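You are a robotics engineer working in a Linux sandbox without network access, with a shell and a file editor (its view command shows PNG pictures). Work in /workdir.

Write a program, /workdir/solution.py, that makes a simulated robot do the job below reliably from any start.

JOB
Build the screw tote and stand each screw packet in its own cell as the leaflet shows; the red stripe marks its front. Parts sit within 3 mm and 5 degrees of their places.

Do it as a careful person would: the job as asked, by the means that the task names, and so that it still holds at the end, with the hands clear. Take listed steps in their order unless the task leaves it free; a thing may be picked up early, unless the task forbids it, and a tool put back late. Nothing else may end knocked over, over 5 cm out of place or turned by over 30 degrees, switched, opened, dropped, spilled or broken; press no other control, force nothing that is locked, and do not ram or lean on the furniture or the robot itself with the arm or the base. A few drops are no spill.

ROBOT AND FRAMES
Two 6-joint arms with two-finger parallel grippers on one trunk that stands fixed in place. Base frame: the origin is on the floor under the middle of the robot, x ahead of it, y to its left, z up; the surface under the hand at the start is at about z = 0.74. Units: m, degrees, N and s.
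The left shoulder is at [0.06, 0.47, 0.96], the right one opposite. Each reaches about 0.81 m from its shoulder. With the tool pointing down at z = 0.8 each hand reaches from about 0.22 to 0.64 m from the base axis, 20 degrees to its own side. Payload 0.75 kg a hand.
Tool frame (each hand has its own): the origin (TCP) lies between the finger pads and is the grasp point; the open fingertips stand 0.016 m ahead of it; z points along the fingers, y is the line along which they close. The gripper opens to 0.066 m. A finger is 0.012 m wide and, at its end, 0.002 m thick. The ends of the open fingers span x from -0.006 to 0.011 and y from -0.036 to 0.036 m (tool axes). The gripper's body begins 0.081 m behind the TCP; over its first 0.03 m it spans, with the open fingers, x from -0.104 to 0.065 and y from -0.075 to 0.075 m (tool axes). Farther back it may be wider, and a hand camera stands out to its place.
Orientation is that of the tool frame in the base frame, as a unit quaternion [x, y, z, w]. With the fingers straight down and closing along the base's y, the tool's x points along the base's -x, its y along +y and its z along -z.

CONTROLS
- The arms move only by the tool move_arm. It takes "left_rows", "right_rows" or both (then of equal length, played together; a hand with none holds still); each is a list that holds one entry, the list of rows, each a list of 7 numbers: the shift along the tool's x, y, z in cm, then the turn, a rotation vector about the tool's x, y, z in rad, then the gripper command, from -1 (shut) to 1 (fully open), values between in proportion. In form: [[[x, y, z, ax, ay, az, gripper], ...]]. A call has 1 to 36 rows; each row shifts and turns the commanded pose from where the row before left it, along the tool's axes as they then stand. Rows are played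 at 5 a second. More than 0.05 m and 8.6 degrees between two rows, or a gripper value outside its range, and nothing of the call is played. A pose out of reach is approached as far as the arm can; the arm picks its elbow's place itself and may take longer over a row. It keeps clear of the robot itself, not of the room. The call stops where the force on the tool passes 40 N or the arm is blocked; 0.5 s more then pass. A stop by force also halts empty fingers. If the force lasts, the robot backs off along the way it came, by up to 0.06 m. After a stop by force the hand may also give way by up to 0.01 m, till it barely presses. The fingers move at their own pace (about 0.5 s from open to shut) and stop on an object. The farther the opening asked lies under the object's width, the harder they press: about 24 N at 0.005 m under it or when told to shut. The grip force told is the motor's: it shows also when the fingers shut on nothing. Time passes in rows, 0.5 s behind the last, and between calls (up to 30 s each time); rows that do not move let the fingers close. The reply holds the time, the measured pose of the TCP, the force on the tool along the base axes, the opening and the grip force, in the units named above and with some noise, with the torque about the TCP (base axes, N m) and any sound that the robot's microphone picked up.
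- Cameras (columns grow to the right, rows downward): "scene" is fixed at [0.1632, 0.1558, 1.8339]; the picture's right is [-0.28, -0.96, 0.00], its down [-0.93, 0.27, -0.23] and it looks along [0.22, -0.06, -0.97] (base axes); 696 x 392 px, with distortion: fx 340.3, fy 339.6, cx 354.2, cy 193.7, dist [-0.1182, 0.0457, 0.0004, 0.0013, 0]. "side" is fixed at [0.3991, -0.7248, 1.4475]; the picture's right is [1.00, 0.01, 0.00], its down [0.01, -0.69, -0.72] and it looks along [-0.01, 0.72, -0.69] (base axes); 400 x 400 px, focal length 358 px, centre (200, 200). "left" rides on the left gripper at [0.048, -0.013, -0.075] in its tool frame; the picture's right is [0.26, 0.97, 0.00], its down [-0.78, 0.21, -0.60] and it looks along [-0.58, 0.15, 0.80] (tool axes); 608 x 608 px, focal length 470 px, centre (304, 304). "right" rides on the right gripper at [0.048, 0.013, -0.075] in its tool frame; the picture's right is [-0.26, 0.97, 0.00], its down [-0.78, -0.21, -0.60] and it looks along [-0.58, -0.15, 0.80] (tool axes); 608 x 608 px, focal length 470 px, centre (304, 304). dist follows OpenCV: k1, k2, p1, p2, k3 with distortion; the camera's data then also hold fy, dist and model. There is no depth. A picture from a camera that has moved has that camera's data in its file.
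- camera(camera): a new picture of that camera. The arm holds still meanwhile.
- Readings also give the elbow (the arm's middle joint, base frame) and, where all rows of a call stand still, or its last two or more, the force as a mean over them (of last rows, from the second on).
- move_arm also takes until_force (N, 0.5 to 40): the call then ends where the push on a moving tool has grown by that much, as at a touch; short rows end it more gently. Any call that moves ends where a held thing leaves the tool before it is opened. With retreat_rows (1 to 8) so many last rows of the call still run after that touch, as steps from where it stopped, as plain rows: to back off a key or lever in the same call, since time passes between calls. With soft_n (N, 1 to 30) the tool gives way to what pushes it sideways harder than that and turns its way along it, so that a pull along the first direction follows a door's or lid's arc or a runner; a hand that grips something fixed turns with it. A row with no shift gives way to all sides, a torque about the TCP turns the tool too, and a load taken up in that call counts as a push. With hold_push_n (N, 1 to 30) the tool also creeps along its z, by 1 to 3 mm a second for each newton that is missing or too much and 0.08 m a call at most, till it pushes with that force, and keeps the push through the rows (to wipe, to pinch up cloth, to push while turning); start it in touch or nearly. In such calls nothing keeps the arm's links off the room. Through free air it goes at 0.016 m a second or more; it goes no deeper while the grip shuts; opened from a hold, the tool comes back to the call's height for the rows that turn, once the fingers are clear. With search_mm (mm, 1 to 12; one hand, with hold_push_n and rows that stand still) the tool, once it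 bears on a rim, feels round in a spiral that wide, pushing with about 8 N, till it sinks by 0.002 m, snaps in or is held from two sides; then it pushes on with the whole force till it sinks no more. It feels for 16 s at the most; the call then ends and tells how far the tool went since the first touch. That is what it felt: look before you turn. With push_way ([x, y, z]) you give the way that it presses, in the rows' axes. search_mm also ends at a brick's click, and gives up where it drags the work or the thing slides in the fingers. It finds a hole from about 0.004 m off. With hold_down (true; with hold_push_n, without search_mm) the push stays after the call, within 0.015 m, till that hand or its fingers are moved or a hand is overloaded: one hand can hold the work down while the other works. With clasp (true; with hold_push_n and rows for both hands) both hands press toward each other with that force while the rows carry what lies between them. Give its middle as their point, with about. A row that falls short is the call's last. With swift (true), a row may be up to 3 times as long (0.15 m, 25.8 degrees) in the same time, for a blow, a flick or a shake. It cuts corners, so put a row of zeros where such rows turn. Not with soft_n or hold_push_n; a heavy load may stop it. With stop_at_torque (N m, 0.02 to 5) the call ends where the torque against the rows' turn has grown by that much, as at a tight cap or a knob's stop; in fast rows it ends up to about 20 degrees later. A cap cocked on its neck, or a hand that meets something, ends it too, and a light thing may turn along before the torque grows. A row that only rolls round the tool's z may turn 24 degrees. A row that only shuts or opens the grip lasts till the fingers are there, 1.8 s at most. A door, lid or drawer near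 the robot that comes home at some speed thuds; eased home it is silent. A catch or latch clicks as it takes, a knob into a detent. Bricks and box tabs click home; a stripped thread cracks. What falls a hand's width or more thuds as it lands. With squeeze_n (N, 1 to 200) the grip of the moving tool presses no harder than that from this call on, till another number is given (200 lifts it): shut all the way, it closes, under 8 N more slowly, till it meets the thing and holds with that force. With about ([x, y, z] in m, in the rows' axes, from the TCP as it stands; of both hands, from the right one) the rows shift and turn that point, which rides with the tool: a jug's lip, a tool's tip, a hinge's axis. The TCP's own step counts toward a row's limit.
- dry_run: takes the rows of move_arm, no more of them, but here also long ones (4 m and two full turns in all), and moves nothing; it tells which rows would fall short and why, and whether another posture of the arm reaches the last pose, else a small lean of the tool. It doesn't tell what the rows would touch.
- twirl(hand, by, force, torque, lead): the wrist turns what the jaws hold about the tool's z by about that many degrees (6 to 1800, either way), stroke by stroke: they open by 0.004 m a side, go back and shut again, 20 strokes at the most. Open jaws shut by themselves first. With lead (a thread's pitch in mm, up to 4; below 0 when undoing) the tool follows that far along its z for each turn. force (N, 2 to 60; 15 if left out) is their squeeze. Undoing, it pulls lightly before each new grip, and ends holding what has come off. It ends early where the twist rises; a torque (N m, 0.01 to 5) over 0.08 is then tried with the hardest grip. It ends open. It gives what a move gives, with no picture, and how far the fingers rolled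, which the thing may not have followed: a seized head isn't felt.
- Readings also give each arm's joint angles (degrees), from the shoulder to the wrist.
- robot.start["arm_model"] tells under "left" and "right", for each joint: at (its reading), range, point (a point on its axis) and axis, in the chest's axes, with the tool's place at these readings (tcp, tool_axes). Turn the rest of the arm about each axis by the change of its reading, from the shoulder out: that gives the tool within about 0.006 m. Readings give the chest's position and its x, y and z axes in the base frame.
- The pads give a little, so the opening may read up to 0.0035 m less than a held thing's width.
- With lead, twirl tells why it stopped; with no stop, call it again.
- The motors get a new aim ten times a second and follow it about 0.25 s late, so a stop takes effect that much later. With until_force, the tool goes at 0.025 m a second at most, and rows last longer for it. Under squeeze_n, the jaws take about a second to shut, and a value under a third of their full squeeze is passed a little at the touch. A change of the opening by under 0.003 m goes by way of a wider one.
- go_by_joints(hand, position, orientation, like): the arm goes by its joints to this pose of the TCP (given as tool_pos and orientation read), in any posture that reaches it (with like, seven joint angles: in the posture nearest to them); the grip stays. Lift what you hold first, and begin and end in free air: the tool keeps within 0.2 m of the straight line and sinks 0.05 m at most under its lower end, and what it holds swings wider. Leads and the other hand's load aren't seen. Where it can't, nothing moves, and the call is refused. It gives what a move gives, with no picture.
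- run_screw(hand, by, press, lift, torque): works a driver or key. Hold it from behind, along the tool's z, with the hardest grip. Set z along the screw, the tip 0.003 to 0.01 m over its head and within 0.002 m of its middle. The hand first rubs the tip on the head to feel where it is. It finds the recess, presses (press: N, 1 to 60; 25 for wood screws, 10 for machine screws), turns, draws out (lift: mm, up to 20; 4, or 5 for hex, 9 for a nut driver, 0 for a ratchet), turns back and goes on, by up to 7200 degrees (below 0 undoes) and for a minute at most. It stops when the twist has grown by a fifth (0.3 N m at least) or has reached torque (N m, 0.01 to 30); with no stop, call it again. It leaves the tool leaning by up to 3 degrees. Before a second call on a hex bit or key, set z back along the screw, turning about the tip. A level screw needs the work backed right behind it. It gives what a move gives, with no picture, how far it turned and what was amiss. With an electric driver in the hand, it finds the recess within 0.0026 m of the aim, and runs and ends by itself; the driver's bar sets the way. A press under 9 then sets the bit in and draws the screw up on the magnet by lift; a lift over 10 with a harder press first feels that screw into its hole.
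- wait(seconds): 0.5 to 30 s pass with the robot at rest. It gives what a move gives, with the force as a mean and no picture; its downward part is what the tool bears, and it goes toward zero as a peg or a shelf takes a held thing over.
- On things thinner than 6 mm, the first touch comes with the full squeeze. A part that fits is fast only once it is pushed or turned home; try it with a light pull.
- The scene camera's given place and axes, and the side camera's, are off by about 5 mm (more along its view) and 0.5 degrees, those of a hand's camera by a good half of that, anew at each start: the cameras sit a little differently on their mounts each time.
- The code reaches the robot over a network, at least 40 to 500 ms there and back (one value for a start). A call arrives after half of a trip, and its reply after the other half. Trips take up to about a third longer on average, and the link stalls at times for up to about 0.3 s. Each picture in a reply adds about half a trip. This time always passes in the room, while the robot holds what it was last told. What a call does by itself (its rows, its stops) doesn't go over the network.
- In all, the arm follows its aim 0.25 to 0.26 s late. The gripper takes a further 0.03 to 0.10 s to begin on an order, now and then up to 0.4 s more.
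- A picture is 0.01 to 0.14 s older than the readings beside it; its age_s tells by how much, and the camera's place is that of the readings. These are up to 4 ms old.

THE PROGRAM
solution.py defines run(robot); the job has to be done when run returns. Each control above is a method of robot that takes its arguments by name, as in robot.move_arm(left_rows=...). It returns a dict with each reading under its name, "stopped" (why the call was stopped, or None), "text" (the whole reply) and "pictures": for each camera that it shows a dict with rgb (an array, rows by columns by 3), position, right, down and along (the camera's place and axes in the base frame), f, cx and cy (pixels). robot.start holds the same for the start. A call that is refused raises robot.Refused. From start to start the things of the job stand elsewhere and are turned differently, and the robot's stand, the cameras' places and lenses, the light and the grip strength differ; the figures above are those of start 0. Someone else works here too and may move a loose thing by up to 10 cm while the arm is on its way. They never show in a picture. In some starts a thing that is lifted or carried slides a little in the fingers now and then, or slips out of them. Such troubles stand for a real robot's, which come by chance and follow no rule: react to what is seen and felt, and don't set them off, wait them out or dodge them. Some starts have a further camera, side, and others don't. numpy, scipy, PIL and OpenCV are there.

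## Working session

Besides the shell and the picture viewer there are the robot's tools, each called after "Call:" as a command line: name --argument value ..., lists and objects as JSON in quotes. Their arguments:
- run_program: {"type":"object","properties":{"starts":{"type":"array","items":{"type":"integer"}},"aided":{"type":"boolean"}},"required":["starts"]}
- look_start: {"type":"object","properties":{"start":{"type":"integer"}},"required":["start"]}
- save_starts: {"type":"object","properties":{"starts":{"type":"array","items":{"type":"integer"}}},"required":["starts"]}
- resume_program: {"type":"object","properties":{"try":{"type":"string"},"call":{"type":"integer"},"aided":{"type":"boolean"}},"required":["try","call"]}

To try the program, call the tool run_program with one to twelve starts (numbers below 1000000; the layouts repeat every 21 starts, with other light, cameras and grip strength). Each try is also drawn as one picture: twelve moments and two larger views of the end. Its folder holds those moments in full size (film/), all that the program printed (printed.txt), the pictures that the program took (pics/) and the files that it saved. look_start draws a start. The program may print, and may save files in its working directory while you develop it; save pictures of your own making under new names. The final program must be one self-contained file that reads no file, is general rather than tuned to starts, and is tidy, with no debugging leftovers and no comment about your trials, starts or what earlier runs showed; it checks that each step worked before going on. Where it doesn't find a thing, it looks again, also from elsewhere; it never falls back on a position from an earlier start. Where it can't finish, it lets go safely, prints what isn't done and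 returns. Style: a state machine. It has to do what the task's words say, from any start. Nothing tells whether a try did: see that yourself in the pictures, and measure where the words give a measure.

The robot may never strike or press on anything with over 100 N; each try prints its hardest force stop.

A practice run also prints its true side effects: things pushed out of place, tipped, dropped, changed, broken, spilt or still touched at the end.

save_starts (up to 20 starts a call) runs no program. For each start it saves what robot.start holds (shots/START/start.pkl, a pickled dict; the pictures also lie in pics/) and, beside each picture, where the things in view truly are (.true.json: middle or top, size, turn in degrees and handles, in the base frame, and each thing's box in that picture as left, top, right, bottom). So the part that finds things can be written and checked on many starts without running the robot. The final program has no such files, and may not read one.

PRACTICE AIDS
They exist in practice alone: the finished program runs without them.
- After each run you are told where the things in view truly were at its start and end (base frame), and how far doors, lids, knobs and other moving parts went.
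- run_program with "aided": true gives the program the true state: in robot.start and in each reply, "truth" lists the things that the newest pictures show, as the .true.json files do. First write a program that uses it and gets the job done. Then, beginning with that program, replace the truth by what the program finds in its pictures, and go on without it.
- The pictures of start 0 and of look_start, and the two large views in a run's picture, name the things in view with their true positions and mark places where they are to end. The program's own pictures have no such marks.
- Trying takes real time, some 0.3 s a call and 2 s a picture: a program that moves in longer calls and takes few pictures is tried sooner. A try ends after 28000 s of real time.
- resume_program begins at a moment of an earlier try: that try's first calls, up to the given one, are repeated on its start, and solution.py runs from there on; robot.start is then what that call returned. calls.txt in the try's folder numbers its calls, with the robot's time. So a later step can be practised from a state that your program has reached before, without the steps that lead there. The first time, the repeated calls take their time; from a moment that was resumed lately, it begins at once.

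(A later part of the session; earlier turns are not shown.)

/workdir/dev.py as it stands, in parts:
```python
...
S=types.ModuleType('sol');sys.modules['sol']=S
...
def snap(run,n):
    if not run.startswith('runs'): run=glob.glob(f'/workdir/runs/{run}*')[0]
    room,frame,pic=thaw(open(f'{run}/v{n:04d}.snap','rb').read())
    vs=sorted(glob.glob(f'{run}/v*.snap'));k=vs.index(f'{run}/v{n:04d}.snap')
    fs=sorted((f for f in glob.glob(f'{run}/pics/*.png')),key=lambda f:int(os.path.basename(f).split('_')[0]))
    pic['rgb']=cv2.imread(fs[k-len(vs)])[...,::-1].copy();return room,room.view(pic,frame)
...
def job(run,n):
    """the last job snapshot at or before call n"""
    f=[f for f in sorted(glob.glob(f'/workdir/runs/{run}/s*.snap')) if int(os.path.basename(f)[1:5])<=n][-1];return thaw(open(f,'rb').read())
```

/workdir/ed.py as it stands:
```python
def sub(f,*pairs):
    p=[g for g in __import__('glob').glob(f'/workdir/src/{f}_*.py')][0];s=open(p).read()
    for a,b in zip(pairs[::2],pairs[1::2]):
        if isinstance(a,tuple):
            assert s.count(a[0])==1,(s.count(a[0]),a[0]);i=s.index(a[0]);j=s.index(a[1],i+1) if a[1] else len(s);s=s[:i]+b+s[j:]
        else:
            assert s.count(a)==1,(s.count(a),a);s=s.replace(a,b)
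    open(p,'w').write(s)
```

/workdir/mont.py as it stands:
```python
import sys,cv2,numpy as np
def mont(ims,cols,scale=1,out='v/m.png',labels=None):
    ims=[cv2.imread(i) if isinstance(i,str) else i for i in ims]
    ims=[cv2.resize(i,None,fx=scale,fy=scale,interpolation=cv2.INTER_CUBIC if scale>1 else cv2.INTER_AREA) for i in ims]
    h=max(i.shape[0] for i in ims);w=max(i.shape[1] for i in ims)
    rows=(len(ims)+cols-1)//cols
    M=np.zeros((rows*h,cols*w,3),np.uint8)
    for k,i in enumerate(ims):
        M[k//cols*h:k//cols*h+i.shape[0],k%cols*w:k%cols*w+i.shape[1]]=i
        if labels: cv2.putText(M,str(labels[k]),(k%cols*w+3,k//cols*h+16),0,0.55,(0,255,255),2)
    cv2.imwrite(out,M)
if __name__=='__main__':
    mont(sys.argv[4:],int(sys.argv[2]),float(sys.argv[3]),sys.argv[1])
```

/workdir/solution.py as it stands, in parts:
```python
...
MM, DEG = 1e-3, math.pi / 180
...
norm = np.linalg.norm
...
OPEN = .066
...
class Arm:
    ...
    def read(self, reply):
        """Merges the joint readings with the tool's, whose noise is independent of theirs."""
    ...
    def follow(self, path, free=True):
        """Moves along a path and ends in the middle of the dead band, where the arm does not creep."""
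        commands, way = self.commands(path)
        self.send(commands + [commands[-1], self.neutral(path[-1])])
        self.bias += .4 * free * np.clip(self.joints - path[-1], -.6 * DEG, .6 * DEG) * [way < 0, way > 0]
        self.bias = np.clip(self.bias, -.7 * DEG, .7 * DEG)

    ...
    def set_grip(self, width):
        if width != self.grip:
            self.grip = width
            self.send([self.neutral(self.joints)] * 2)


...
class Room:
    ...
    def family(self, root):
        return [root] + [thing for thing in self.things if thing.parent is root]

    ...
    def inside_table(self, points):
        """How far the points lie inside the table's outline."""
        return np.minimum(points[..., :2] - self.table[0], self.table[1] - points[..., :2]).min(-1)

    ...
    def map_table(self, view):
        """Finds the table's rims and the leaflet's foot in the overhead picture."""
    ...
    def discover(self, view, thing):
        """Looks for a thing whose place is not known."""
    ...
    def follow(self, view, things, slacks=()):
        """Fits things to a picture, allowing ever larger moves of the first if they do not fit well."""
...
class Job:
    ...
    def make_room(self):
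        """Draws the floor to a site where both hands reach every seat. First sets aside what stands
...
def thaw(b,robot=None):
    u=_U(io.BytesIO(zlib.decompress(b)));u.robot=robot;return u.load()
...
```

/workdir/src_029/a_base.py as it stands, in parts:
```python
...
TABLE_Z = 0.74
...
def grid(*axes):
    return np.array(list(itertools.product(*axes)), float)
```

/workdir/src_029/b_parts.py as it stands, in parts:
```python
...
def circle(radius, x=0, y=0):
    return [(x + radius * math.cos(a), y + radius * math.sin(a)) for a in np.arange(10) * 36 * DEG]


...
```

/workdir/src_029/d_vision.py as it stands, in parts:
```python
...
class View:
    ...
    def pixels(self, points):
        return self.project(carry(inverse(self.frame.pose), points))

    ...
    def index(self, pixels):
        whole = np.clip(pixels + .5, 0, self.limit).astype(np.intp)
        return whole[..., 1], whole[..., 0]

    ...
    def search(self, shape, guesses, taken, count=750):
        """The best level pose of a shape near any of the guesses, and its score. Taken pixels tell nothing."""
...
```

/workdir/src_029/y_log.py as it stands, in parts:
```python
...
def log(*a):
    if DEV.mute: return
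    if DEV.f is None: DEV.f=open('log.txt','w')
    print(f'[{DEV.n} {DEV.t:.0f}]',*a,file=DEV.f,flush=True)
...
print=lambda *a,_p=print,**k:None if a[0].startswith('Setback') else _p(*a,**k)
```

```bash
cd /workdir && W=170 ./lg 029_start200012 866 880 'STATE|move|TROUBLE|PLAN|ERR|PUSH'; echo; W=170 ./lg 029_start200016 212 232 'STATE|move|TROUBLE|PLAN|fit.*floor';  echo; W=170 ./lg 029_start200019 172 190 'STATE|move|TROUBLE|PLAN|fit.*floor'; echo;  W=150 ./lg 029_start200016 1 135 'STATE|TROUBLE|sight.*rail|LOCATE' | uniq -f2 | head -50
```

```text
[866 1519] move right rows6 to [719 -262 824.1] err [-2 0.7 1 ] dq [0.17 -0.46 0.73 -0.34 -0.01 0.81] w 0.0656
[867 1521] move right rows5 to [735.4 -266.2 810.5] err [-0.6 0.3 3 ] dq [0.02 -0.48 0.31 0.31 0.13 -0.07] w 0.0656
[868 1522] move right rows1 to [736.3 -268.2 808.2] err [0.3 -1.6 0.7] dq [-0.13 -0.17 0.22 -0.1 -0.06 0.32] w 0.0656
[869 1523] move right rows1 to [735.9 -266.3 808.1] err [-0.1 0.2 0.6] dq [0.03 -0.16 0.25 -0.2 -0.15 0.62] w 0.0656
[870 1525] STATE set_down purple packet
[871 1527] move right rows5 to [735.9 -265.3 828.3] err [0 1 -4.8] dq [0.04 0.74 -0.7 0.34 0.16 -0.42] w 0.0516
[872 1529] TROUBLE the right arm stopped: stopped in row 7 (right hand): the force on the tool passed its limit at 40 N (the readings are from after the stop); the comman
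[872 1529] STATE recover purple packet
[872 1529] STATE set_down purple packet
[874 1533] move right rows5 to [703.2 -267.8 881 ] err [0.5 0.2 -0.1] dq [0.03 0.34 -0.64 -0.06 0.3 0.04] w 0.0516
[875 1536] move right rows13 to [469.7 -248.3 826.3] err [-0.2 0.2 -6.8] dq [-0.01 0.89 -0.29 0.16 -0.25 0.09] w 0.0516
[878 1539] move right rows2 to [468.4 -247.9 808.6] err [-1.7 1 -4.9] dq [0.19 0.6 -0.08 0.16 -0.13 0.37] w 0.0516
[879 1540] move right rows2 to [470 -248.3 808.3] err [-0.1 0.6 0.8] dq [0.16 0.04 -0.12 -0.25 0.21 -0.15] w 0.0516

[213 409] move left rows5 to [413.8 0.5 792.1] err [0.1 0.4 0.9] dq [0.01 -0.28 0.37 0.07 -0.2 0.09] w 0.0661
[214 411] move left rows4 to [415.3 -1.2 778 ] err [1.7 -1.3 8.8] dq [0.02 -0.71 -0.31 0.08 0.49 -0.12] w 0.0661
[215 412] move left rows1 to [415.1 -1.4 773.6] err [1.4 -1.5 4.4] dq [-0 -0.46 0.05 0.07 -0.23 0.28] w 0.0658
[216 413] move left rows1 to [414.9 -1.3 773.8] err [1.2 -1.4 4.6] dq [0.01 -0.29 -0.32 -0.01 0.17 -0 ] w 0.0658
[217 414] move left rows1 to [414.8 -1.5 773.6] err [1.2 -1.6 4.4] dq [-0.03 -0.35 -0.15 0.09 -0.03 -0.02] w 0.0658
[218 416] move left rows1 to [414.7 -1.2 773.5] err [1 -1.3 4.4] dq [0.04 -0.35 -0.16 -0.13 0.06 -0.01] w 0.0658
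[219 417] move left rows1 to [415 -1.4 773.5] err [1.4 -1.5 4.3] dq [0.03 -0.45 0.05 -0.03 -0.24 0.29] w 0.0661
[219 417] TROUBLE the fingers do not get around the floor ['make_room', 'drag_floor', 'pick']
[219 417] STATE recover holder
[221 421] move left rows9 to [413.7 -0.3 825.5] err [-0.9 0.5 1.8] dq [-0.02 -0.57 0.76 -0.06 -0.28 -0.2 ] w 0.0661
[221 421] STATE take_stock holder
[222 423] move left rows6 to [498.6 78.1 909.5] err [-0.5 -0.4 1 ] dq [-0.2 -0.28 0.28 0.42 -0.17 -0.02] w 0.0661
[224 424] fit@224 floor n173 q1.00 z10 [1.2 1 0.7 0 -0.2 0.2]
[224 424] STATE take_stock holder
[224 424] STATE make_room holder
[226 431] move left rows23 to [423.1 0.4 818.3] err [-0.4 0.9 0.1] dq [0.06 -0.19 0.32 -0.12 -0.08 -0.07] w 0.0661
[228 432] fit@228 floor n86 q1.00 z1 [-0.3 -0.1 -0.2 0.1 -0 -0 ]
[230 435] move left rows5 to [429.8 -0.9 787 ] err [-1 0.1 -3.8] dq [0 0.49 -0.27 -0.27 0.15 0.13] w 0.0661
[231 436] move left rows1 to [430.4 -0.4 787.6] err [-0.4 0.6 -3.2] dq [0.01 0.45 -0.28 -0.06 0.25 -0.04] w 0.0661
[232 438] move left rows1 to [431.2 -1.2 790.6] err [0.3 -0.2 -0.2] dq [0 0.11 -0.16 0.03 0.04 -0.15] w 0.0661

[173 336] move left rows5 to [540.8 100.2 789.7] err [-0.2 -0.8 0.3] dq [-0.02 -0.08 0.09 -0.18 -0.18 0.06] w 0.0659
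[174 338] move left rows4 to [547.8 98.7 774.3] err [1 -2.2 6.2] dq [-0.13 -0.45 -0.26 0.09 0.21 -0.2 ] w 0.0659
[175 339] move left rows1 to [547.7 99 774.1] err [0.9 -2 6.1] dq [-0.14 -0.61 0.1 0.2 -0.11 -0.3 ] w 0.0659
[176 340] move left rows1 to [547.7 98.9 774.3] err [0.9 -2 6.2] dq [-0.13 -0.45 -0.27 0.1 0.28 -0.18] w 0.0659
[177 342] move left rows1 to [548.1 98.8 773.9] err [1.4 -2.1 5.9] dq [-0.02 -0.46 -0.17 -0.2 -0 0.21] w 0.0656
[178 343] move left rows1 to [548 98.9 773.9] err [1.2 -2.1 5.8] dq [-0.04 -0.69 0.33 -0.09 -0.49 -0.18] w 0.0659
[179 344] move left rows1 to [548 98.9 773.9] err [1.3 -2 5.8] dq [-0.05 -0.69 0.33 -0.01 -0.49 -0.17] w 0.0659
[179 344] TROUBLE the fingers do not get around the floor ['make_room', 'drag_floor', 'pick']
[179 344] STATE recover holder
[181 348] move left rows9 to [532.5 99.6 821.8] err [-2 -0.3 -0.4] dq [-0.1 -0.14 0.32 -0.16 0.03 0.02] w 0.0659
[183 352] move right rows9 to [506.3 -409.4 874.7] err [-0.5 0.2 2.2] dq [0.04 -0.35 0.13 -0.04 0.08 0.3 ] w 0.0605
[183 352] STATE take_stock holder
[184 356] move left rows12 to [489.4 166.8 903.7] err [-0.7 -0.8 -1.2] dq [-0.14 0.11 0.06 0.14 -0.06 -0.16] w 0.0659
[186 357] fit@186 floor n182 q0.92 z1 [-0 -0.4 0 0.1 -0 0 ]
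[186 357] STATE take_stock holder
[186 357] STATE make_room holder
[188 361] move left rows13 to [510.9 104.6 814.1] err [-1.3 2.9 -5.4] dq [0.15 0.37 0.31 -0.02 0.16 0.17] w 0.0659
[190 362] fit@190 floor n55 q1.00 z0 [-0.1 0.2 0.1 -0.1 0.2 0 ]

[1 0] STATE survey None
[6 11] sight@6 rail 0.80 [238.41 224.83 740 ]
[6 11] sight@6 rail 0.21 [620.13 -87.07 740 ]
[6 11] STATE calibrate None
[31 78] STATE read_leaflet None
[34 82] STATE take_stock None
[61 132] STATE search None
[61 132] STATE survey None
[65 146] sight@65 rail 0.00 [0 0 0.]
[68 150] sight@68 rail 0.09 [359.72 -376.36 740 ]
[71 155] sight@71 rail 0.26 [214.36 -151.31 740 ]
[74 159] sight@74 rail 0.32 [317.2 2.6 740 ]
[77 165] sight@77 rail 0.16 [322.35 377.72 740 ]
[80 169] sight@80 rail 0.12 [325.95 365.52 740 ]
[83 175] sight@83 rail 0.00 [0 0 0.]
[86 179] sight@86 rail 0.00 [0 0 0.]
[89 183] sight@89 rail 0.00 [0 0 0.]
[92 187] sight@92 rail 0.13 [386.86 259.25 740 ]
[95 191] sight@95 rail 0.04 [642.27 631.61 740 ]
[95 191] TROUBLE not found: rail ['search']
[95 191] STATE recover None
[95 191] STATE take_stock None
[95 191] STATE search None
[95 191] STATE survey None
[98 202] sight@98 rail 0.00 [0 0 0.]
[101 205] sight@101 rail 0.09 [362.2 -373.6 740 ]
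[104 210] sight@104 rail 0.26 [212.07 -153.11 740 ]
[107 214] sight@107 rail 0.30 [315.76 11.15 740 ]
[110 220] sight@110 rail 0.15 [324.81 368.17 740 ]
[113 224] sight@113 rail 0.12 [370.52 354.95 740 ]
[116 230] sight@116 rail 0.00 [0 0 0.]
[119 234] sight@119 rail 0.00 [0 0 0.]
[122 238] sight@122 rail 0.00 [0 0 0.]
[125 242] sight@125 rail 0.13 [350.51 240.27 740 ]
[128 246] sight@128 rail 0.03 [611.48 637.53 740 ]
[128 246] TROUBLE not found: rail ['search']
[128 246] STATE recover None
[128 246] STATE take_stock None
[128 246] STATE search None
[128 246] STATE survey None
[131 256] sight@131 rail 0.00 [0 0 0.]
[134 260] sight@134 rail 0.10 [343.04 -336.23 740 ]
```

```bash
cd /workdir && for d in runs/029_start2000{04,12,13,16,19,20,22}; do python3 - $d <<'EOF'
import sys,re,collections,numpy as np
d=sys.argv[1];S=collections.defaultdict(list);last={};st=None
for l in open(d+'/log.txt'):
    m=re.search(r'STATE (\w+) (.*) real',l)
    if m:
        if st and st[0] in('pick','set_down') and last: S[st[0][:4]+'%d'%(wd*1000)+last['s'][0]].append(last['w'])
        st=m.groups();last={}
    m=re.search(r'PLAN .* w (\S+) final',l)
    if m: wd=float(m[1])
    m=re.search(r'move (\w+) .* w (\S+)',l)
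    if m: last=dict(s=m[1],w=float(m[2])*1000)
print(d[-4:],{k:round(float(np.median(v)),1) for k,v in sorted(S.items()) if k[4:6] in('22','52')})
EOF
done; python3 mont.py v/m.png 3 .7 runs/029_start200016/o0006.jpg runs/029_start200016/o0071.jpg runs/029_start200016/o0104.jpg; W=150 ./lg 029_start200016 135 165 'TROUBLE|sight.*rail|LOCATE|PLAN'; python3 -c "
from dev import *
print(job('029_start200016',100).room.table)"
```

```text
0004 {'pick22l': 33.0, 'pick22r': 33.0, 'pick52l': 63.0, 'pick52r': 63.0, 'set_22l': 32.8, 'set_22r': 32.9}
0012 {'pick22l': 32.8, 'pick22r': 32.8, 'pick52l': 64.4, 'pick52r': 65.6, 'set_22l': 33.0, 'set_22r': 32.8, 'set_52r': 57.0}
0013 {'pick22l': 33.0, 'pick22r': 33.0, 'pick52l': 64.2, 'pick52r': 64.2, 'set_22l': 33.2, 'set_52r': 63.4}
0016 {'pick22l': 33.0, 'pick22r': 33.0, 'pick52l': 62.7, 'pick52r': 63.0, 'set_22l': 33.0, 'set_22r': 33.0}
0019 {'pick22l': 33.0, 'pick22r': 33.0, 'pick52l': 63.0, 'pick52r': 64.3, 'set_22l': 33.0, 'set_22r': 33.3, 'set_52r': 62.4}
0020 {'pick22l': 33.0, 'pick22r': 33.0, 'pick52l': 62.9, 'pick52r': 63.0, 'set_22l': 33.0, 'set_22r': 32.8}
0022 {'pick22l': 33.1, 'pick22r': 33.1, 'pick52l': 62.9, 'pick52r': 62.9, 'set_22l': 32.9, 'set_22r': 33.1, 'set_52r': 63.5}
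[137 266] sight@137 rail 0.00 [0 0 0.]
[140 272] sight@140 rail 0.27 [313.45 -31.96 740 ]
[143 278] sight@143 rail 0.15 [339.71 276.81 740 ]
[146 282] sight@146 rail 0.13 [341.57 342.16 740 ]
[149 288] sight@149 rail 0.12 [339.77 -370.5 740 ]
[152 293] sight@152 rail 0.64 [209.91 -154.99 740 ]
[156 298] PLAN post right from [309 -167 779.] to [310 -250 754.] lean 0 0 at [0 0 30.] w 0.022 final True [] 0.4s
[[ 0.22 -0.65]
 [ 0.95  0.65]]
```

View /workdir/v/m.png

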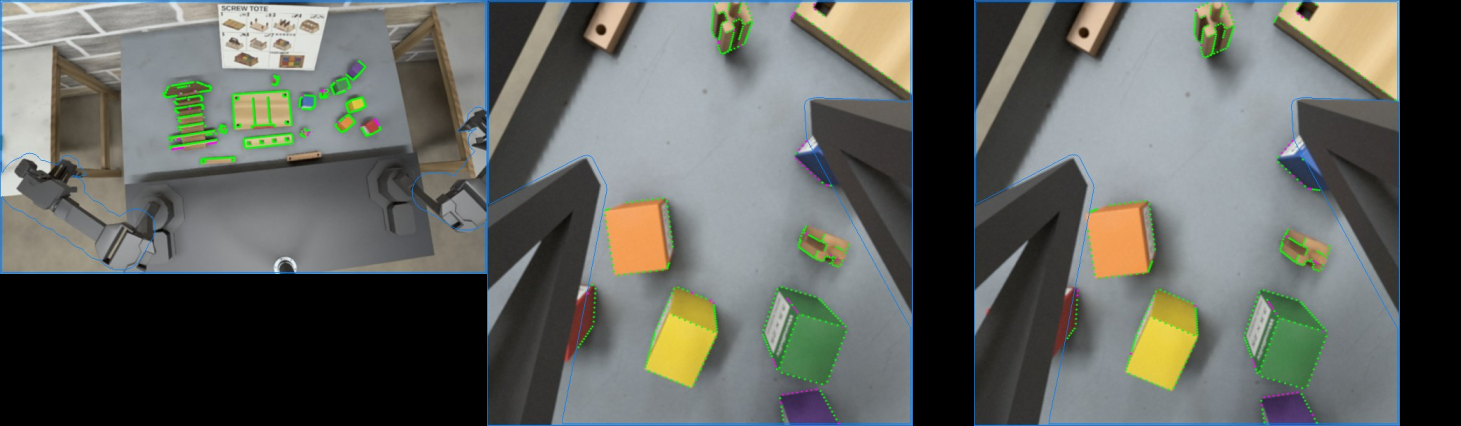

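```bash
cd /workdir && cat src/d_vision.py
```

```text
# ---------------------------------------------------------------------------------------------
# Pictures
# ---------------------------------------------------------------------------------------------

DIRECTIONS = 8


def sample(image, pixels, how=cv2.INTER_LINEAR):
    flat = pixels.reshape(len(pixels), -1, 2).astype(np.float32)
    values = cv2.remap(image, flat, None, how, borderMode=cv2.BORDER_REPLICATE)
    return values.reshape(pixels.shape[:-1] + image.shape[2:])


def some(count, most):
    return np.unique(np.linspace(0, count - 1, min(count, most)).astype(int))


def anneal(guesses, rate, shake, blurs, count):
    """Random search: rates the guesses ever more sharply and breeds new ones from the best."""
    for blur in blurs[:-1]:
        best = guesses[np.argsort(-rate(guesses, blur))[:count // 25]]
        guesses = np.concatenate([best, shake(np.repeat(best, 24, 0), blur)])
    scores = rate(guesses, blurs[-1])
    return guesses[scores.argmax()], scores.max()


class View:
    """One picture with its camera, its tints and its edges."""

    def __init__(self, picture, frame):
        self.frame = frame
        self.focal = np.array([picture['f'], picture.get('fy', picture['f'])])
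        self.centre = np.array([picture['cx'], picture['cy']]) - .5
        self.distortion = picture.get('dist')
        self.raw = cv2.GaussianBlur(np.asarray(picture['rgb'], np.float32), (0, 0), .7)
        self.limit = np.array(self.raw.shape[1::-1]) - 1
        self.covered = np.pad(np.zeros(self.limit[::-1] - 5, np.uint8), 3, constant_values=1)

    def cover(self, points, margin, mask=None):
        """Marks the outline of these points as hidden."""
        local = carry(inverse(self.frame.pose), points)
        if local[:, 2].max() > .01:
            local[:, 2] = np.maximum(local[:, 2], .004)
            hull = cv2.convexHull(self.project(local).round().astype(np.int32))
            mask = self.covered if mask is None else mask
            cv2.fillConvexPoly(mask, hull, 1)
            cv2.polylines(mask, [hull], True, 1, max(1, 2 * margin))

    def cover_balls(self, centres, radii):
        local = carry(inverse(self.frame.pose), centres)
        for point, radius in zip(local, radii):
            if point[2] > .4 * norm(point):
                size = self.focal[0] * radius * norm(point) / point[2] ** 2
                cv2.circle(self.covered, self.project(point).round().astype(int), int(size) + 2, 1, -1)

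    def balance(self, table_points):
        """Scales the colours so that the table, which shows at these points, gets its usual grey."""
        pixels = self.pixels(table_points)
        pixels = pixels[self.shows(pixels)]
        colours = sample(self.raw, pixels) if len(pixels) > 30 else self.raw[::8, ::8].reshape(-1, 3)
        grey = colours[np.ptp(colours, axis=1) <= .3 * colours.max(1)]
        table = np.median(grey, 0) if len(grey) > 10 else np.array([120, 128, 131])
        self.image = (self.raw * [.47, .5, .515] / np.maximum(table, 10)).astype(np.float32)
        hue, self.saturation, self.value = cv2.split(cv2.cvtColor(self.image, cv2.COLOR_RGB2HSV))
        self.hue = (hue + 30) % 360 - 30
        self.tints = np.array([(self.hue > low) & (self.hue < high) & (self.saturation > least) & (self.value > .07)
                               for low, high, least in TINTS.values()])

    def tint(self, name):
        return self.tints[list(TINTS).index(name)]

    def edge_distance(self):
        """For each direction, how far each pixel is from an edge that runs that way."""
        image = np.sqrt(self.image)
        along_x, along_y = cv2.Sobel(image, -1, 1, 0), cv2.Sobel(image, -1, 0, 1)
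        strongest = (along_x ** 2 + along_y ** 2).argmax(2)[..., None]
        along_x, along_y = (np.take_along_axis(g, strongest, 2)[..., 0] * 1000 for g in (along_x, along_y))
        least = max(45, 3.2 * np.median(np.hypot(along_x, along_y)[::4, ::4]))
        edges = cv2.Canny(along_x.astype(np.int16), along_y.astype(np.int16), least, 1.8 * least, L2gradient=True) > 0
        direction = np.arctan2(along_y[edges], along_x[edges]) * DIRECTIONS / math.pi
        fields = []
        for i in range(DIRECTIONS):
            blank = np.ones(edges.shape, np.uint8)
            blank[edges] = np.abs((direction - i + DIRECTIONS / 2) % DIRECTIONS - DIRECTIONS / 2) > .9
            fields.append(cv2.distanceTransform(blank, cv2.DIST_L2, 3))
        return np.minimum(fields, 1000)

    def project(self, local):
        flat = local[..., :2] / np.maximum(local[..., 2:], 1e-3)
        if self.distortion is not None:
            k1, k2, p1, p2, k3 = self.distortion
            flat = np.clip(flat, -2, 2)
            square = dot(flat, flat)[..., None]
            skew = 2 * (flat @ [p2, p1])[..., None]
            flat = flat * (1 + square * (k1 + square * (k2 + square * k3)) + skew) + square * [p2, p1]
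        return flat * self.focal + self.centre

    def pixels(self, points):
        return self.project(carry(inverse(self.frame.pose), points))

    def ground(self, pixels, height):
        """Where the rays through these pixels meet a level."""
        matrix = np.array([[self.focal[0], 0, self.centre[0]], [0, self.focal[1], self.centre[1]], [0, 0, 1]])
        distortion = None if self.distortion is None else np.array(self.distortion, float)
        flat = cv2.undistortPoints(np.array(pixels, float).reshape(-1, 1, 2), matrix, distortion)[:, 0]
        pose = self.frame.pose
        rays = rotate(pose, np.c_[flat, np.ones(len(flat))])
        return pose[:3, 3] + rays * ((height - pose[2, 3]) / np.minimum(rays[:, 2], -1e-3))[:, None]

    def index(self, pixels):
        whole = np.clip(pixels + .5, 0, self.limit).astype(np.intp)
        return whole[..., 1], whole[..., 0]

    def shows(self, pixels):
        return self.covered[self.index(pixels)] == 0

    def nearness(self, pixels, normals, blur):
        """One on an edge that runs across the normal, falling to zero away from it."""
        direction = np.round(np.arctan2(normals[..., 1], normals[..., 0]) * DIRECTIONS / math.pi).astype(int)
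        return 1 / (1 + (self.edge_distance[(direction % DIRECTIONS, *self.index(pixels))] / blur) ** 2)

    def outline(self, shape, poses, chosen=slice(None)):
        """A shape's edge points in the camera's axes, their normals in the picture, whether they
        face the camera, and on which side the shape lies (zero where it is on both)."""
        local = inverse(self.frame.pose) @ poses
        edges, radius = shape.edges[chosen], shape.radius[chosen]
        points, tangents = carry(local, edges[:, 0]), rotate(local, edges[:, 1])
        sight = unit(inverse(local)[..., None, :3, 3] - edges[:, 0])
        across = unit(np.cross(tangents, points))
        first, second = dot(sight, edges[:, 2]), dot(sight, edges[:, 3])
        most, least = np.maximum(first, second), np.minimum(first, second)
        distinct = least * 6 * MM * self.focal[0] > np.minimum(2.5 * points[..., 2], 1.2)
        faces = (most > .05) & ((least < 0) | distinct) | (radius != 0)
        faces &= (np.abs(dot(sight, edges[:, 1])) < .96) & (points[..., 2] > .02)
        side = np.sign(dot(across, rotate(local, edges[:, 2] + edges[:, 3]))) * (least < 0) + np.sign(radius)
        return points + radius[:, None] * across, unit(across[..., :2]), faces, side

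    def visible(self, shape, pose, solids):
        """The numbers of the edge points that nothing hides."""
        points, _, faces, _ = self.outline(shape, pose)
        chosen = np.flatnonzero(faces & self.shows(self.project(points)))
        camera = self.frame.pose
        return chosen[~solids.hide(camera[:3, 3], carry(camera, points[chosen]))]

    def painted(self, thing, others):
        """The share of a thing that should show, and the share of that which has its tint."""
        points = carry(thing.pose, thing.shape.paint)
        pixels = self.pixels(points)
        shown = self.shows(pixels) & ~others.hide(self.frame.pose[:3, 3], points)
        right = self.tints[(thing.shape.paint_tint, *self.index(pixels))]
        return shown.mean(), right[shown].sum() / max(shown.sum(), 1)

    def groove(self, pose, solids):
        """Above zero if a groove shows on the +x face of a post at this pose, below zero if none does."""
        eye = self.frame.pose[:3, 3]
        sight = unit(carry(inverse(pose), eye) - [.011, 0, .03])
        total = 0
        for rims, along, weight in ((grid([11], (-3.5, 3.5), range(5, 42, 4)), Z, 2.5 * sight[0] - .3),
                                    (grid((7.7, 8.6, 9.5), (-3.5, 3.5), [POST_TOP]), X, min(sight[2] - .4, .5))):
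            points = carry(pose, rims * MM)
            pixels = self.pixels(points)
            normals = unit(self.pixels(points + rotate(pose, along) * MM) - pixels)[:, ::-1] * [1, -1]
            distance, found = self.trace(pixels, normals, 2, .035)
            shown = self.shows(pixels) & ~solids.hide(eye, points)
            total += np.clip(weight, 0, 1) * np.mean(shown * ((found & (np.abs(distance) < 1.2)) - .35))
        return 2 * total

    def trace(self, pixels, normals, reach, least=.017):
        """How far along each normal the nearest clear edge lies, and whether there is one."""
        steps = np.arange(-reach - 1, reach + 1.1, .5)
        line = pixels[:, None] + steps[:, None] * normals[:, None]
        sideways = (normals[:, ::-1] * [1, -1])[:, None]
        profile = sum(sample(self.image, line + k * sideways, cv2.INTER_CUBIC) for k in (-1.2, 0, 1.2)) / 3
        slope = norm(profile[:, 2:] - profile[:, :-2], axis=2)
        before, here, after = slope[:, :-2], slope[:, 1:-1], slope[:, 2:]
        contrast = here / (norm(profile[:, 2:-2], axis=2) + .25)
        peak = (here >= before) & (here >= after) & (contrast > least)
        merit = peak * np.sqrt(np.minimum(contrast, .12)) * np.exp(-(steps[2:-2] / reach) ** 2)
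        best = np.arange(len(pixels)), merit.argmax(1)
        bend = np.minimum(before[best] - 2 * here[best] + after[best], -1e-9)
        return steps[2:-2][best[1]] + np.clip(.25 * (before[best] - after[best]) / bend, -.25, .25), peak[best]

    def veil(self, solids):
        """The depth at which each pixel meets the solids or the table."""
        camera, size = self.frame.pose, (self.limit + 1) // 4
        points = self.ground(grid(range(size[1]), range(size[0]))[:, ::-1] * 4 + 1.5, TABLE_Z - .005)
        depth = carry(inverse(camera), points)[:, 2] * solids.free_share(camera[:3, 3], points)
        depth = cv2.erode(depth.reshape(size[::-1]), np.ones((3, 3)))
        return np.where(self.covered, -np.inf, cv2.resize(depth, self.limit + 1, interpolation=cv2.INTER_NEAREST))

    def fill(self, shape, poses, veil):
        """How well the tints suit a shape at each of the poses. What lies behind the veil tells nothing."""
        dabs = some(len(shape.paint), 70)
        points = carry(inverse(self.frame.pose) @ poses, shape.paint[dabs])
        at = self.index(self.project(points))
        return np.where(points[..., 2] > veil[at], .35, self.tints[(shape.paint_tint[dabs], *at)]).mean(1)

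    def match(self, shape, poses, veil, blur):
        """How well the edges and the tints suit a shape at each of the poses."""
        points, normals, faces, side = self.outline(shape, poses, some(len(shape.edges), 170))
        pixels, weight = self.project(points), faces * (.5 + .5 * np.abs(side))
        near = np.where(points[..., 2] > veil[self.index(pixels)], .3, self.nearness(pixels, normals, blur))
        return dot(near, weight) / (weight.sum(1) + 1e-9) * self.fill(shape, poses, veil)

    def search(self, shape, guesses, taken, count=750):
        """The best level pose of a shape near any of the guesses, and its score. Taken pixels tell nothing."""
        pixel = np.median(norm(guesses[:, :3, 3] - self.frame.pose[:3, 3], axis=1)) / self.focal[0]
        veil = np.where(self.covered | taken, -np.inf, np.inf)
        return anneal(guesses, lambda poses, blur: self.match(shape, poses, veil, blur),
                      lambda poses, blur: shape.shaken(poses, blur * pixel * np.array([1, 1, 0, 0, 0, 1])),
                      np.geomspace(max(2.5, .14 * shape.size / pixel), 1.2, 5), count)


class Fit:
    """Fits the edges of some things to one picture, within what the belief allows."""

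    def __init__(self, view, things, scenery):
        self.view, self.things, self.belief = view, things, view.frame.belief
        self.scenery = [thing for thing in scenery if thing not in things]
        self.start = self.belief.mean.copy()
        jacobian = np.vstack([thing.relative_jacobian(view.frame) for thing in things])
        values, vectors = np.linalg.eigh(jacobian @ self.belief.cov @ jacobian.T)
        sigmas = np.sqrt(np.maximum(values, 1e-12))
        self.root = (vectors * sigmas).reshape(len(things), 6, -1)
        self.gain = self.belief.cov @ jacobian.T @ vectors / sigmas
        self.state = np.zeros(len(values))      # in standard deviations
        self.cov = np.eye(len(values))
        self.count, self.quality = 0, 0.0
        try:
            if self.select() and self.capture():
                self.refine()
        finally:
            self.belief.mean = self.start.copy()

    def move_to(self, state):
        self.state = state
        self.belief.mean = self.start + self.gain @ state

    def select(self):
        solids = Solids.of(self.scenery + self.things)
        self.chosen = [self.view.visible(thing.shape, thing.pose, solids) for thing in self.things]
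        self.count = sum(map(len, self.chosen))
        return self.count >= 10

    def flow(self, thing, root, points):
        """The pixels of points in the camera's axes, and how they move with the state."""
        local = inverse(self.view.frame.pose) @ thing.pose
        axes = local[:3, :3].T[:, None]
        moves = np.concatenate([axes + 0 * points, np.cross(axes, points - local[:3, 3])])
        pixels = self.view.project(points)
        return pixels, np.moveaxis(self.view.project(points + 1e-5 * moves) - pixels, 0, -1) / 1e-5 @ root

    def edges(self):
        rows = []
        for number, (thing, root, chosen) in enumerate(zip(self.things, self.root, self.chosen)):
            points, normals, _, side = self.view.outline(thing.shape, thing.pose, chosen)
            segment = thing.shape.segment[chosen]
            rows.append((*self.flow(thing, root, points), normals, side, np.bincount(segment)[segment],
                         points[:, 2], np.full(len(chosen), number)))
        return map(np.concatenate, zip(*rows))

    def dabs(self):
        rows, camera, solids = [], self.view.frame.pose, Solids.of(self.scenery)
        for thing, root in zip(self.things, self.root):
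            points = carry(thing.pose, thing.shape.paint)
            shown = self.view.shows(self.view.pixels(points)) & ~solids.hide(camera[:3, 3], points)
            rows.append((*self.flow(thing, root, carry(inverse(camera), points[shown])), thing.shape.paint_tint[shown]))
        return map(np.concatenate, zip(*rows))

    def capture(self):
        """Searches for the rough fit, where the doubt spans more than a few pixels."""
        pixels, flow, normals = (a[some(len(a), 130)] for a in itertools.islice(self.edges(), 3))
        _, spans, ways = np.linalg.svd(np.einsum('ni,nik->nk', normals, flow) / math.sqrt(len(flow)), False)
        if spans[0] < 1.3:
            return True
        spans, ways = spans[:8], ways[:8]
        spots, spot_flow, tints = (a[some(len(a), 60)] for a in self.dabs())
        flow, spot_flow = flow @ ways.T, spot_flow @ ways.T

        def rate(states, blur):
            near = self.view.nearness(pixels + np.tensordot(states, flow, (1, 2)), normals, blur).mean(1)
            filled = self.view.tints[(tints, *self.view.index(spots + np.tensordot(states, spot_flow, (1, 2))))]
            return near + .5 * filled.sum(1) / (len(tints) + 3) - .004 * dot(states, states)

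        def shake(states, blur):
            return states + RANDOM.normal(size=states.shape) * np.minimum(.5 * blur / (spans + 1e-9), .5)

        first = max(2.0, min(spans[0] / 3, 12))
        guesses = RANDOM.normal(size=(3000 if spans[0] > 5 else 750, len(spans))) * np.minimum(spans / first, 1.2)
        guesses[0] = 0
        best, _ = anneal(guesses, rate, shake, np.geomspace(first, 1.5, 3 + int(2.5 * math.log(first))), 750)
        self.move_to(best @ ways)
        return self.select()

    def refine(self):
        for reach in (3.5, 2.5, 2, 2):
            pixels, flow, normals, side, peers, depth, owner = self.edges()
            distance, found = self.view.trace(pixels, normals, reach)
            swell = .25 * side[:, None] * (owner[:, None] == np.arange(len(self.things)))
            slopes = np.c_[np.einsum('ni,nik->nk', normals, flow), swell]
            state = np.r_[self.state, np.zeros(len(self.things))]
            wanted = distance + slopes @ state
            trust = found / (.4 ** 2 + peers * (.2 ** 2 + (.06 * MM * self.view.focal[0] / depth) ** 2))
            for scale in (reach / 2, reach / 3, reach / 4):
                weight = trust / (1 + ((wanted - slopes @ state) / scale) ** 2)
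                cov = np.linalg.inv(np.eye(len(state)) + slopes.T * weight @ slopes)
                state = cov @ (slopes.T @ (weight * wanted))
            self.move_to(state[:len(self.state)])
        self.cov = cov[:len(self.state), :len(self.state)]
        good = found & (np.abs(wanted - slopes @ state) < np.maximum(.8, .25 * MM * self.view.focal[0] / depth))
        self.quality = good.mean()

    @property
    def merit(self):
        return self.quality - .003 * self.state @ self.state

    def accept(self):
        self.belief.mean = self.start + self.gain @ self.state
        self.belief.cov -= self.gain @ (np.eye(len(self.cov)) - self.cov) @ self.gain.T
        self.belief.cov = (self.belief.cov + self.belief.cov.T) / 2
```

```bash
cd /workdir && export OMP_NUM_THREADS=1 && cat > t2.py <<'EOF'
from dev import *
ims=[]
for d in sorted(glob.glob('runs/029_*'))+['runs/027_start100026']:
    n=int(sorted(glob.glob(d+'/v*.snap'))[0][-9:-5]);r,v=snap(d,n);t=job(d[5:],100).room.table
    xs=np.arange(-.05,.031,.005)+t[0,0]
    pr=[np.median(v.image[v.index(v.pixels(grid([x],np.arange(-.4,.5,.01),[TABLE_Z])))][:,2]) for x in xs]
    print(d[-6:],round(t[0,0],3),(np.array(pr)*100).round().astype(int))
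    if d[-2:] in('16','07'):
        im=cv2.resize(v.raw[...,::-1].astype(np.uint8),None,fx=2,fy=2)
        for p in v.pixels(grid([t[0,0]],np.arange(-.6,.7,.03),[TABLE_Z])): cv2.circle(im,tuple(map(int,p*2+.5)),1,(0,0,255),-1)
        ims.append(im[330:640,250:1250])
cv2.imwrite('v/a.png',np.vstack(ims))
EOF
python3 t2.py
```

```text
200004 0.222 [30 30 29 21 19 19 18 17 16 16 30 53 58 57 56 55 52]
200007 0.322 [19 19 19 19 19 19 19 18 20 27 37 54 58 58 58 58 57]
200012 0.258 [16 16 16 16 16 16 16 15 15 13 18 45 57 60 60 59 59]
200013 0.27 [27 27 28 28 28 28 28 28 28 28 32 49 59 60 60 59 59]
200015 0.23 [22 23 23 23 23 23 23 23 22 23 40 57 58 58 58 58 58]
200016 0.218 [28 28 23 13 12 12 13 15 19 22 35 49 51 52 53 53 54]
200017 0.278 [17 18 19 20 19 19 20 20 19 19 27 51 57 58 58 58 57]
200018 0.222 [24 25 25 25 26 25 15 13 15 17 21 35 48 49 50 50 52]
200019 0.274 [23 22 22 21 22 22 21 21 21 21 31 53 59 60 60 59 59]
200020 0.218 [29 30 29 25 16 13 12 13 13 12 19 39 56 59 59 58 58]
200022 0.274 [13 13 14 14 14 14 14 15 14 13 16 49 61 61 61 61 60]
tart59 0.266 [24 24 23 22 22 22 22 21 22 21 23 40 54 57 57 56 56]
100026 0.33 [21 21 22 21 22 22 22 22 21 22 39 56 58 58 57 57 56]
```

View /workdir/v/a.png

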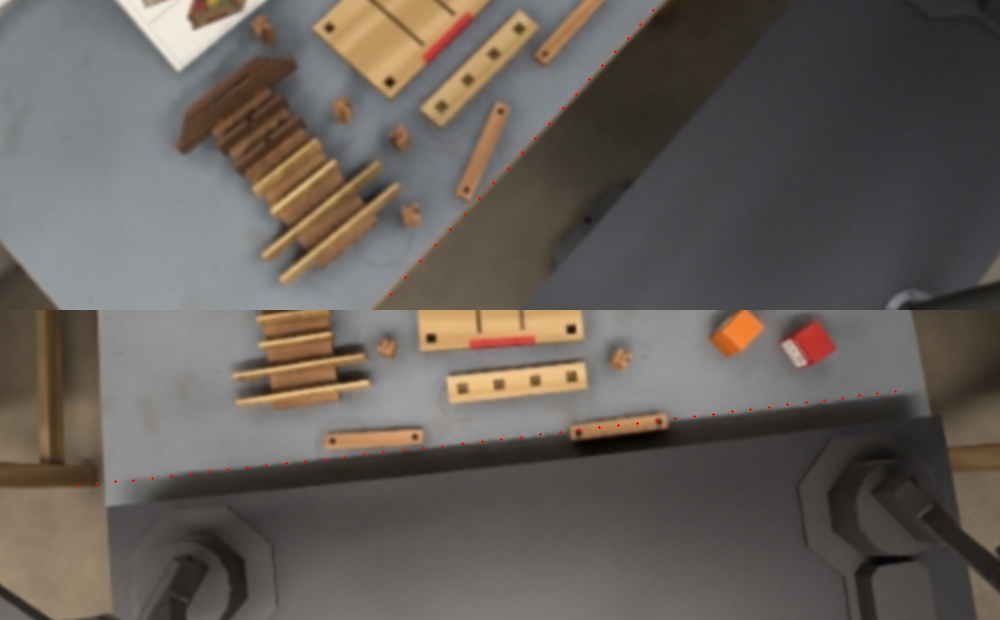

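```bash
cd /workdir && export OMP_NUM_THREADS=1 && cat > t.py <<'EOF'
from ed import sub
sub('f','''        keep = self.inside_table(points) > .008 if near is None else norm((points - near)[:, :2], axis=1) < shape.size
''','''        rim = np.where(points[:, 0] < .25, -.03, .008)      # the shadow of the robot's plate may pass for the rim
        keep = self.inside_table(points) > rim if near is None else norm((points - near)[:, :2], axis=1) < shape.size
''')
sub('e','''    def set_grip(self, width):
''','''    def set_grip(self, width):
        if OPEN - 4 * MM < width < self.grip:       # from their stop, the fingers do not make so small a step
            self.set_grip(width - 5 * MM)
''')
EOF
python3 t.py; cat > t2.py <<'EOF'
from dev import *
for d in sorted(glob.glob('runs/029_*')):
    n=int(sorted(glob.glob(d+'/v*.snap'))[0][-9:-5]);r,v=snap(d,n);J=job(d[5:],160).room;J0=thaw(open(sorted(glob.glob(d+'/s*make_room.snap'))[0],'rb').read()).room
    r.map_table(v);o=[]
    for t in r.things:
        if not t.found and not t.parent and r.discover(v,t) and t in (r.floor,r.rack): r.follow(v,r.family(t))
    for t in r.things:
        e=min(norm(t.middle-u.middle) for u in J0.things if u.shape is t.shape)
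        if e>.03: o.append((t.name,t.found,(t.middle/MM).round()))
    print(d[-6:],round(r.table[0,0],3),o)
EOF
python3 t2.py; python3 build.py final; awk 'length>120' solution.py | wc -l; wc solution.py; cat build.py
```

```text
200004 0.222 []
200007 0.322 []
200012 0.258 []
200013 0.27 [('floor', True, array([568.,  21., 749.])), ('orange packet', True, array([ 496., -443.,  773.]))]
200015 0.23 []
200016 0.218 []
200017 0.278 []
200018 0.222 []
200019 0.274 []
200020 0.218 []
200022 0.274 []
tart59 0.266 []
37
  2773  16478 144147 solution.py
"""build.py final | build.py [-r snapfile] [-x extra.py] [-s 'stop expr of (j,n)']"""
import sys,glob,base64
a=sys.argv[1:];s='\n\n'.join(open(f).read() for f in sorted(glob.glob('src/[a-w]_*.py')))
if a!=['final']:
    s+='\n\n'+open('src/x_draw.py').read()+open('src/y_log.py').read();o=dict(zip(a[::2],a[1::2]))
    if '-x' in o: s+=open(o['-x']).read()
    if '-s' in o: s+=f"DEV.stop=lambda j,n:{o['-s']}\n"
    if '-r' in o: s+=f"DEV.resume={base64.b64encode(open(o['-r'],'rb').read())!r}\n"
compile(s,'solution.py','exec');open('solution.py','w').write(s)
```

```bash
cd /workdir && W=130 ./lg 029_start200013 1 60 'STATE|TROUBLE|sight.*floor|fit.*floor' | uniq -f2 | head -40; grep -E "sight.*orange" runs/029_start200013/log.txt | head -5
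```

```text
[1 0] STATE survey None
[6 11] sight@6 floor 0.80 [548.56 29.25 758 ]
[6 11] fit@6 floor n173 q1.00 z1 [1.6 0.4 7.5 0 0.2 -0.4]
[6 11] STATE calibrate None
[9 23] fit@9 floor n178 q0.89 z4 [-2.8 -16.7 6.8 1 -0.9 -1.2]
[12 31] fit@12 floor n196 q1.00 z2 [-5.2 -6.6 -2.2 0.1 0.3 0.1]
[15 38] fit@15 floor n193 q0.13 z28 [0 0 0 -0 0 0.]
[18 46] fit@18 floor n223 q0.19 z10 [0 0 0 -0 -0 -0.]
[21 55] fit@21 floor n207 q0.15 z13 [0 0 0 -0 -0 -0.]
[21 55] TROUBLE the left camera does not find the floor of the tote ['calibrate', 'calibrate']
[21 55] STATE recover None
[21 55] STATE survey None
[23 61] sight@23 floor 0.86 [613.65 11.83 758 ]
[23 61] fit@23 floor n173 q1.00 z1 [-1.5 0.3 -2 -0 0 -0.3]
[23 61] STATE calibrate None
[26 69] fit@26 floor n151 q0.99 z1 [1.2 0 -0.1 -0 -0 0 ]
[29 75] fit@29 floor n215 q0.96 z0 [0.1 0.2 0.2 0.1 -0.1 -0 ]
[32 82] fit@32 floor n216 q1.00 z2 [2.5 -4 -1.4 0.1 0 -0.4]
[35 88] fit@35 floor n212 q0.99 z1 [0.1 0.2 -0.2 0 -0 0 ]
[39 102] fit@39 floor n214 q0.97 z2 [3.4 -15.6 -7.3 -0.5 -2.2 1.3]
[42 110] fit@42 floor n197 q0.97 z1 [-3.1 -3 1.9 0.2 0.5 0.1]
[45 116] fit@45 floor n186 q1.00 z1 [0.7 1.7 0.2 -0 -0 -0.2]
[48 124] fit@48 floor n198 q1.00 z1 [-0.4 -0.6 -0.1 -0 0 0 ]
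[48 124] STATE read_leaflet None
[51 130] fit@51 floor n90 q1.00 z1 [-0.2 0.5 0.3 0 0.1 0 ]
[51 130] STATE take_stock None
[54 135] fit@54 floor n131 q0.98 z1 [0.6 -0.5 -0.5 -0.1 0 -0 ]
[57 141] STATE take_stock None
[6 11]     sight@6 orange packet 0.83 [ 497.97 -444.67  740.  ]
[81 181]     sight@81 orange packet 0.54 [ 522.9  -462.46  740.  ]
[85 187]     sight@85 orange packet 0.45 [ 495.35 -428.13  740.  ]
[354 689]     sight@354 orange packet 0.73 [ 496.03 -431.62  740.  ]
```

```bash
cd /workdir && grep -E "orange" runs/029_start200013/log.txt | head -14 | cut -c1-130; grep -lE "move .* w 0.01[01]" runs/029*/log.txt; python3 mont.py v/m.png 2 1 runs/029_start200013/o0081.jpg runs/029_start200013/o0085.jpg
```

```text
[6 11]     sight@6 orange packet 0.83 [ 497.97 -444.67  740.  ]
[81 181]     sight@81 orange packet 0.54 [ 522.9  -462.46  740.  ]
[81 181]     fit@81 orange packet n29 q0.66 z0 [-0.4 -0.7 -0.   0.  -0.   1.2]
[85 187]     sight@85 orange packet 0.45 [ 495.35 -428.13  740.  ]
[354 689]     sight@354 orange packet 0.73 [ 496.03 -431.62  740.  ]
[354 689]     fit@354 orange packet n93 q0.83 z1 [-0.2  0.  -0.  -0.1  0.   0.2]
[661 1250]   PLAN orange packet right from [ 496. -432.  773.] to [379.  35. 758.] lean 0 0 at [  0. -10.  60.] w 0.05200000000000
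[661 1250] STATE pick orange packet real 1739 cpu 86
[665 1259]     fit@665 orange packet n54 q0.81 z2 [-0.1  0.4 -0.2  0.3 -0.2  0.1]
[669 1266] STATE insert orange packet real 1754 cpu 87
[673 1274]     fit@673 orange packet n60 q0.98 z0 [ 0.3  0.8 -0.2  0.5 -0.4  0. ]
[673 1274]   ERR orange packet True [ 0.93  0.77 76.77  1.96  1.8   0.06] sd [0.25 0.23 0.29 0.15 0.23 0.23]
[679 1282]     fit@679 orange packet n60 q0.95 z0 [-0.   0.   0.   0.   0.   0.1]
[679 1282]   ERR orange packet True [-1.12 -0.39 53.43  0.95  1.72  0.24] sd [0.23 0.2  0.26 0.14 0.23 0.19]
runs/029_start200013/log.txt
```

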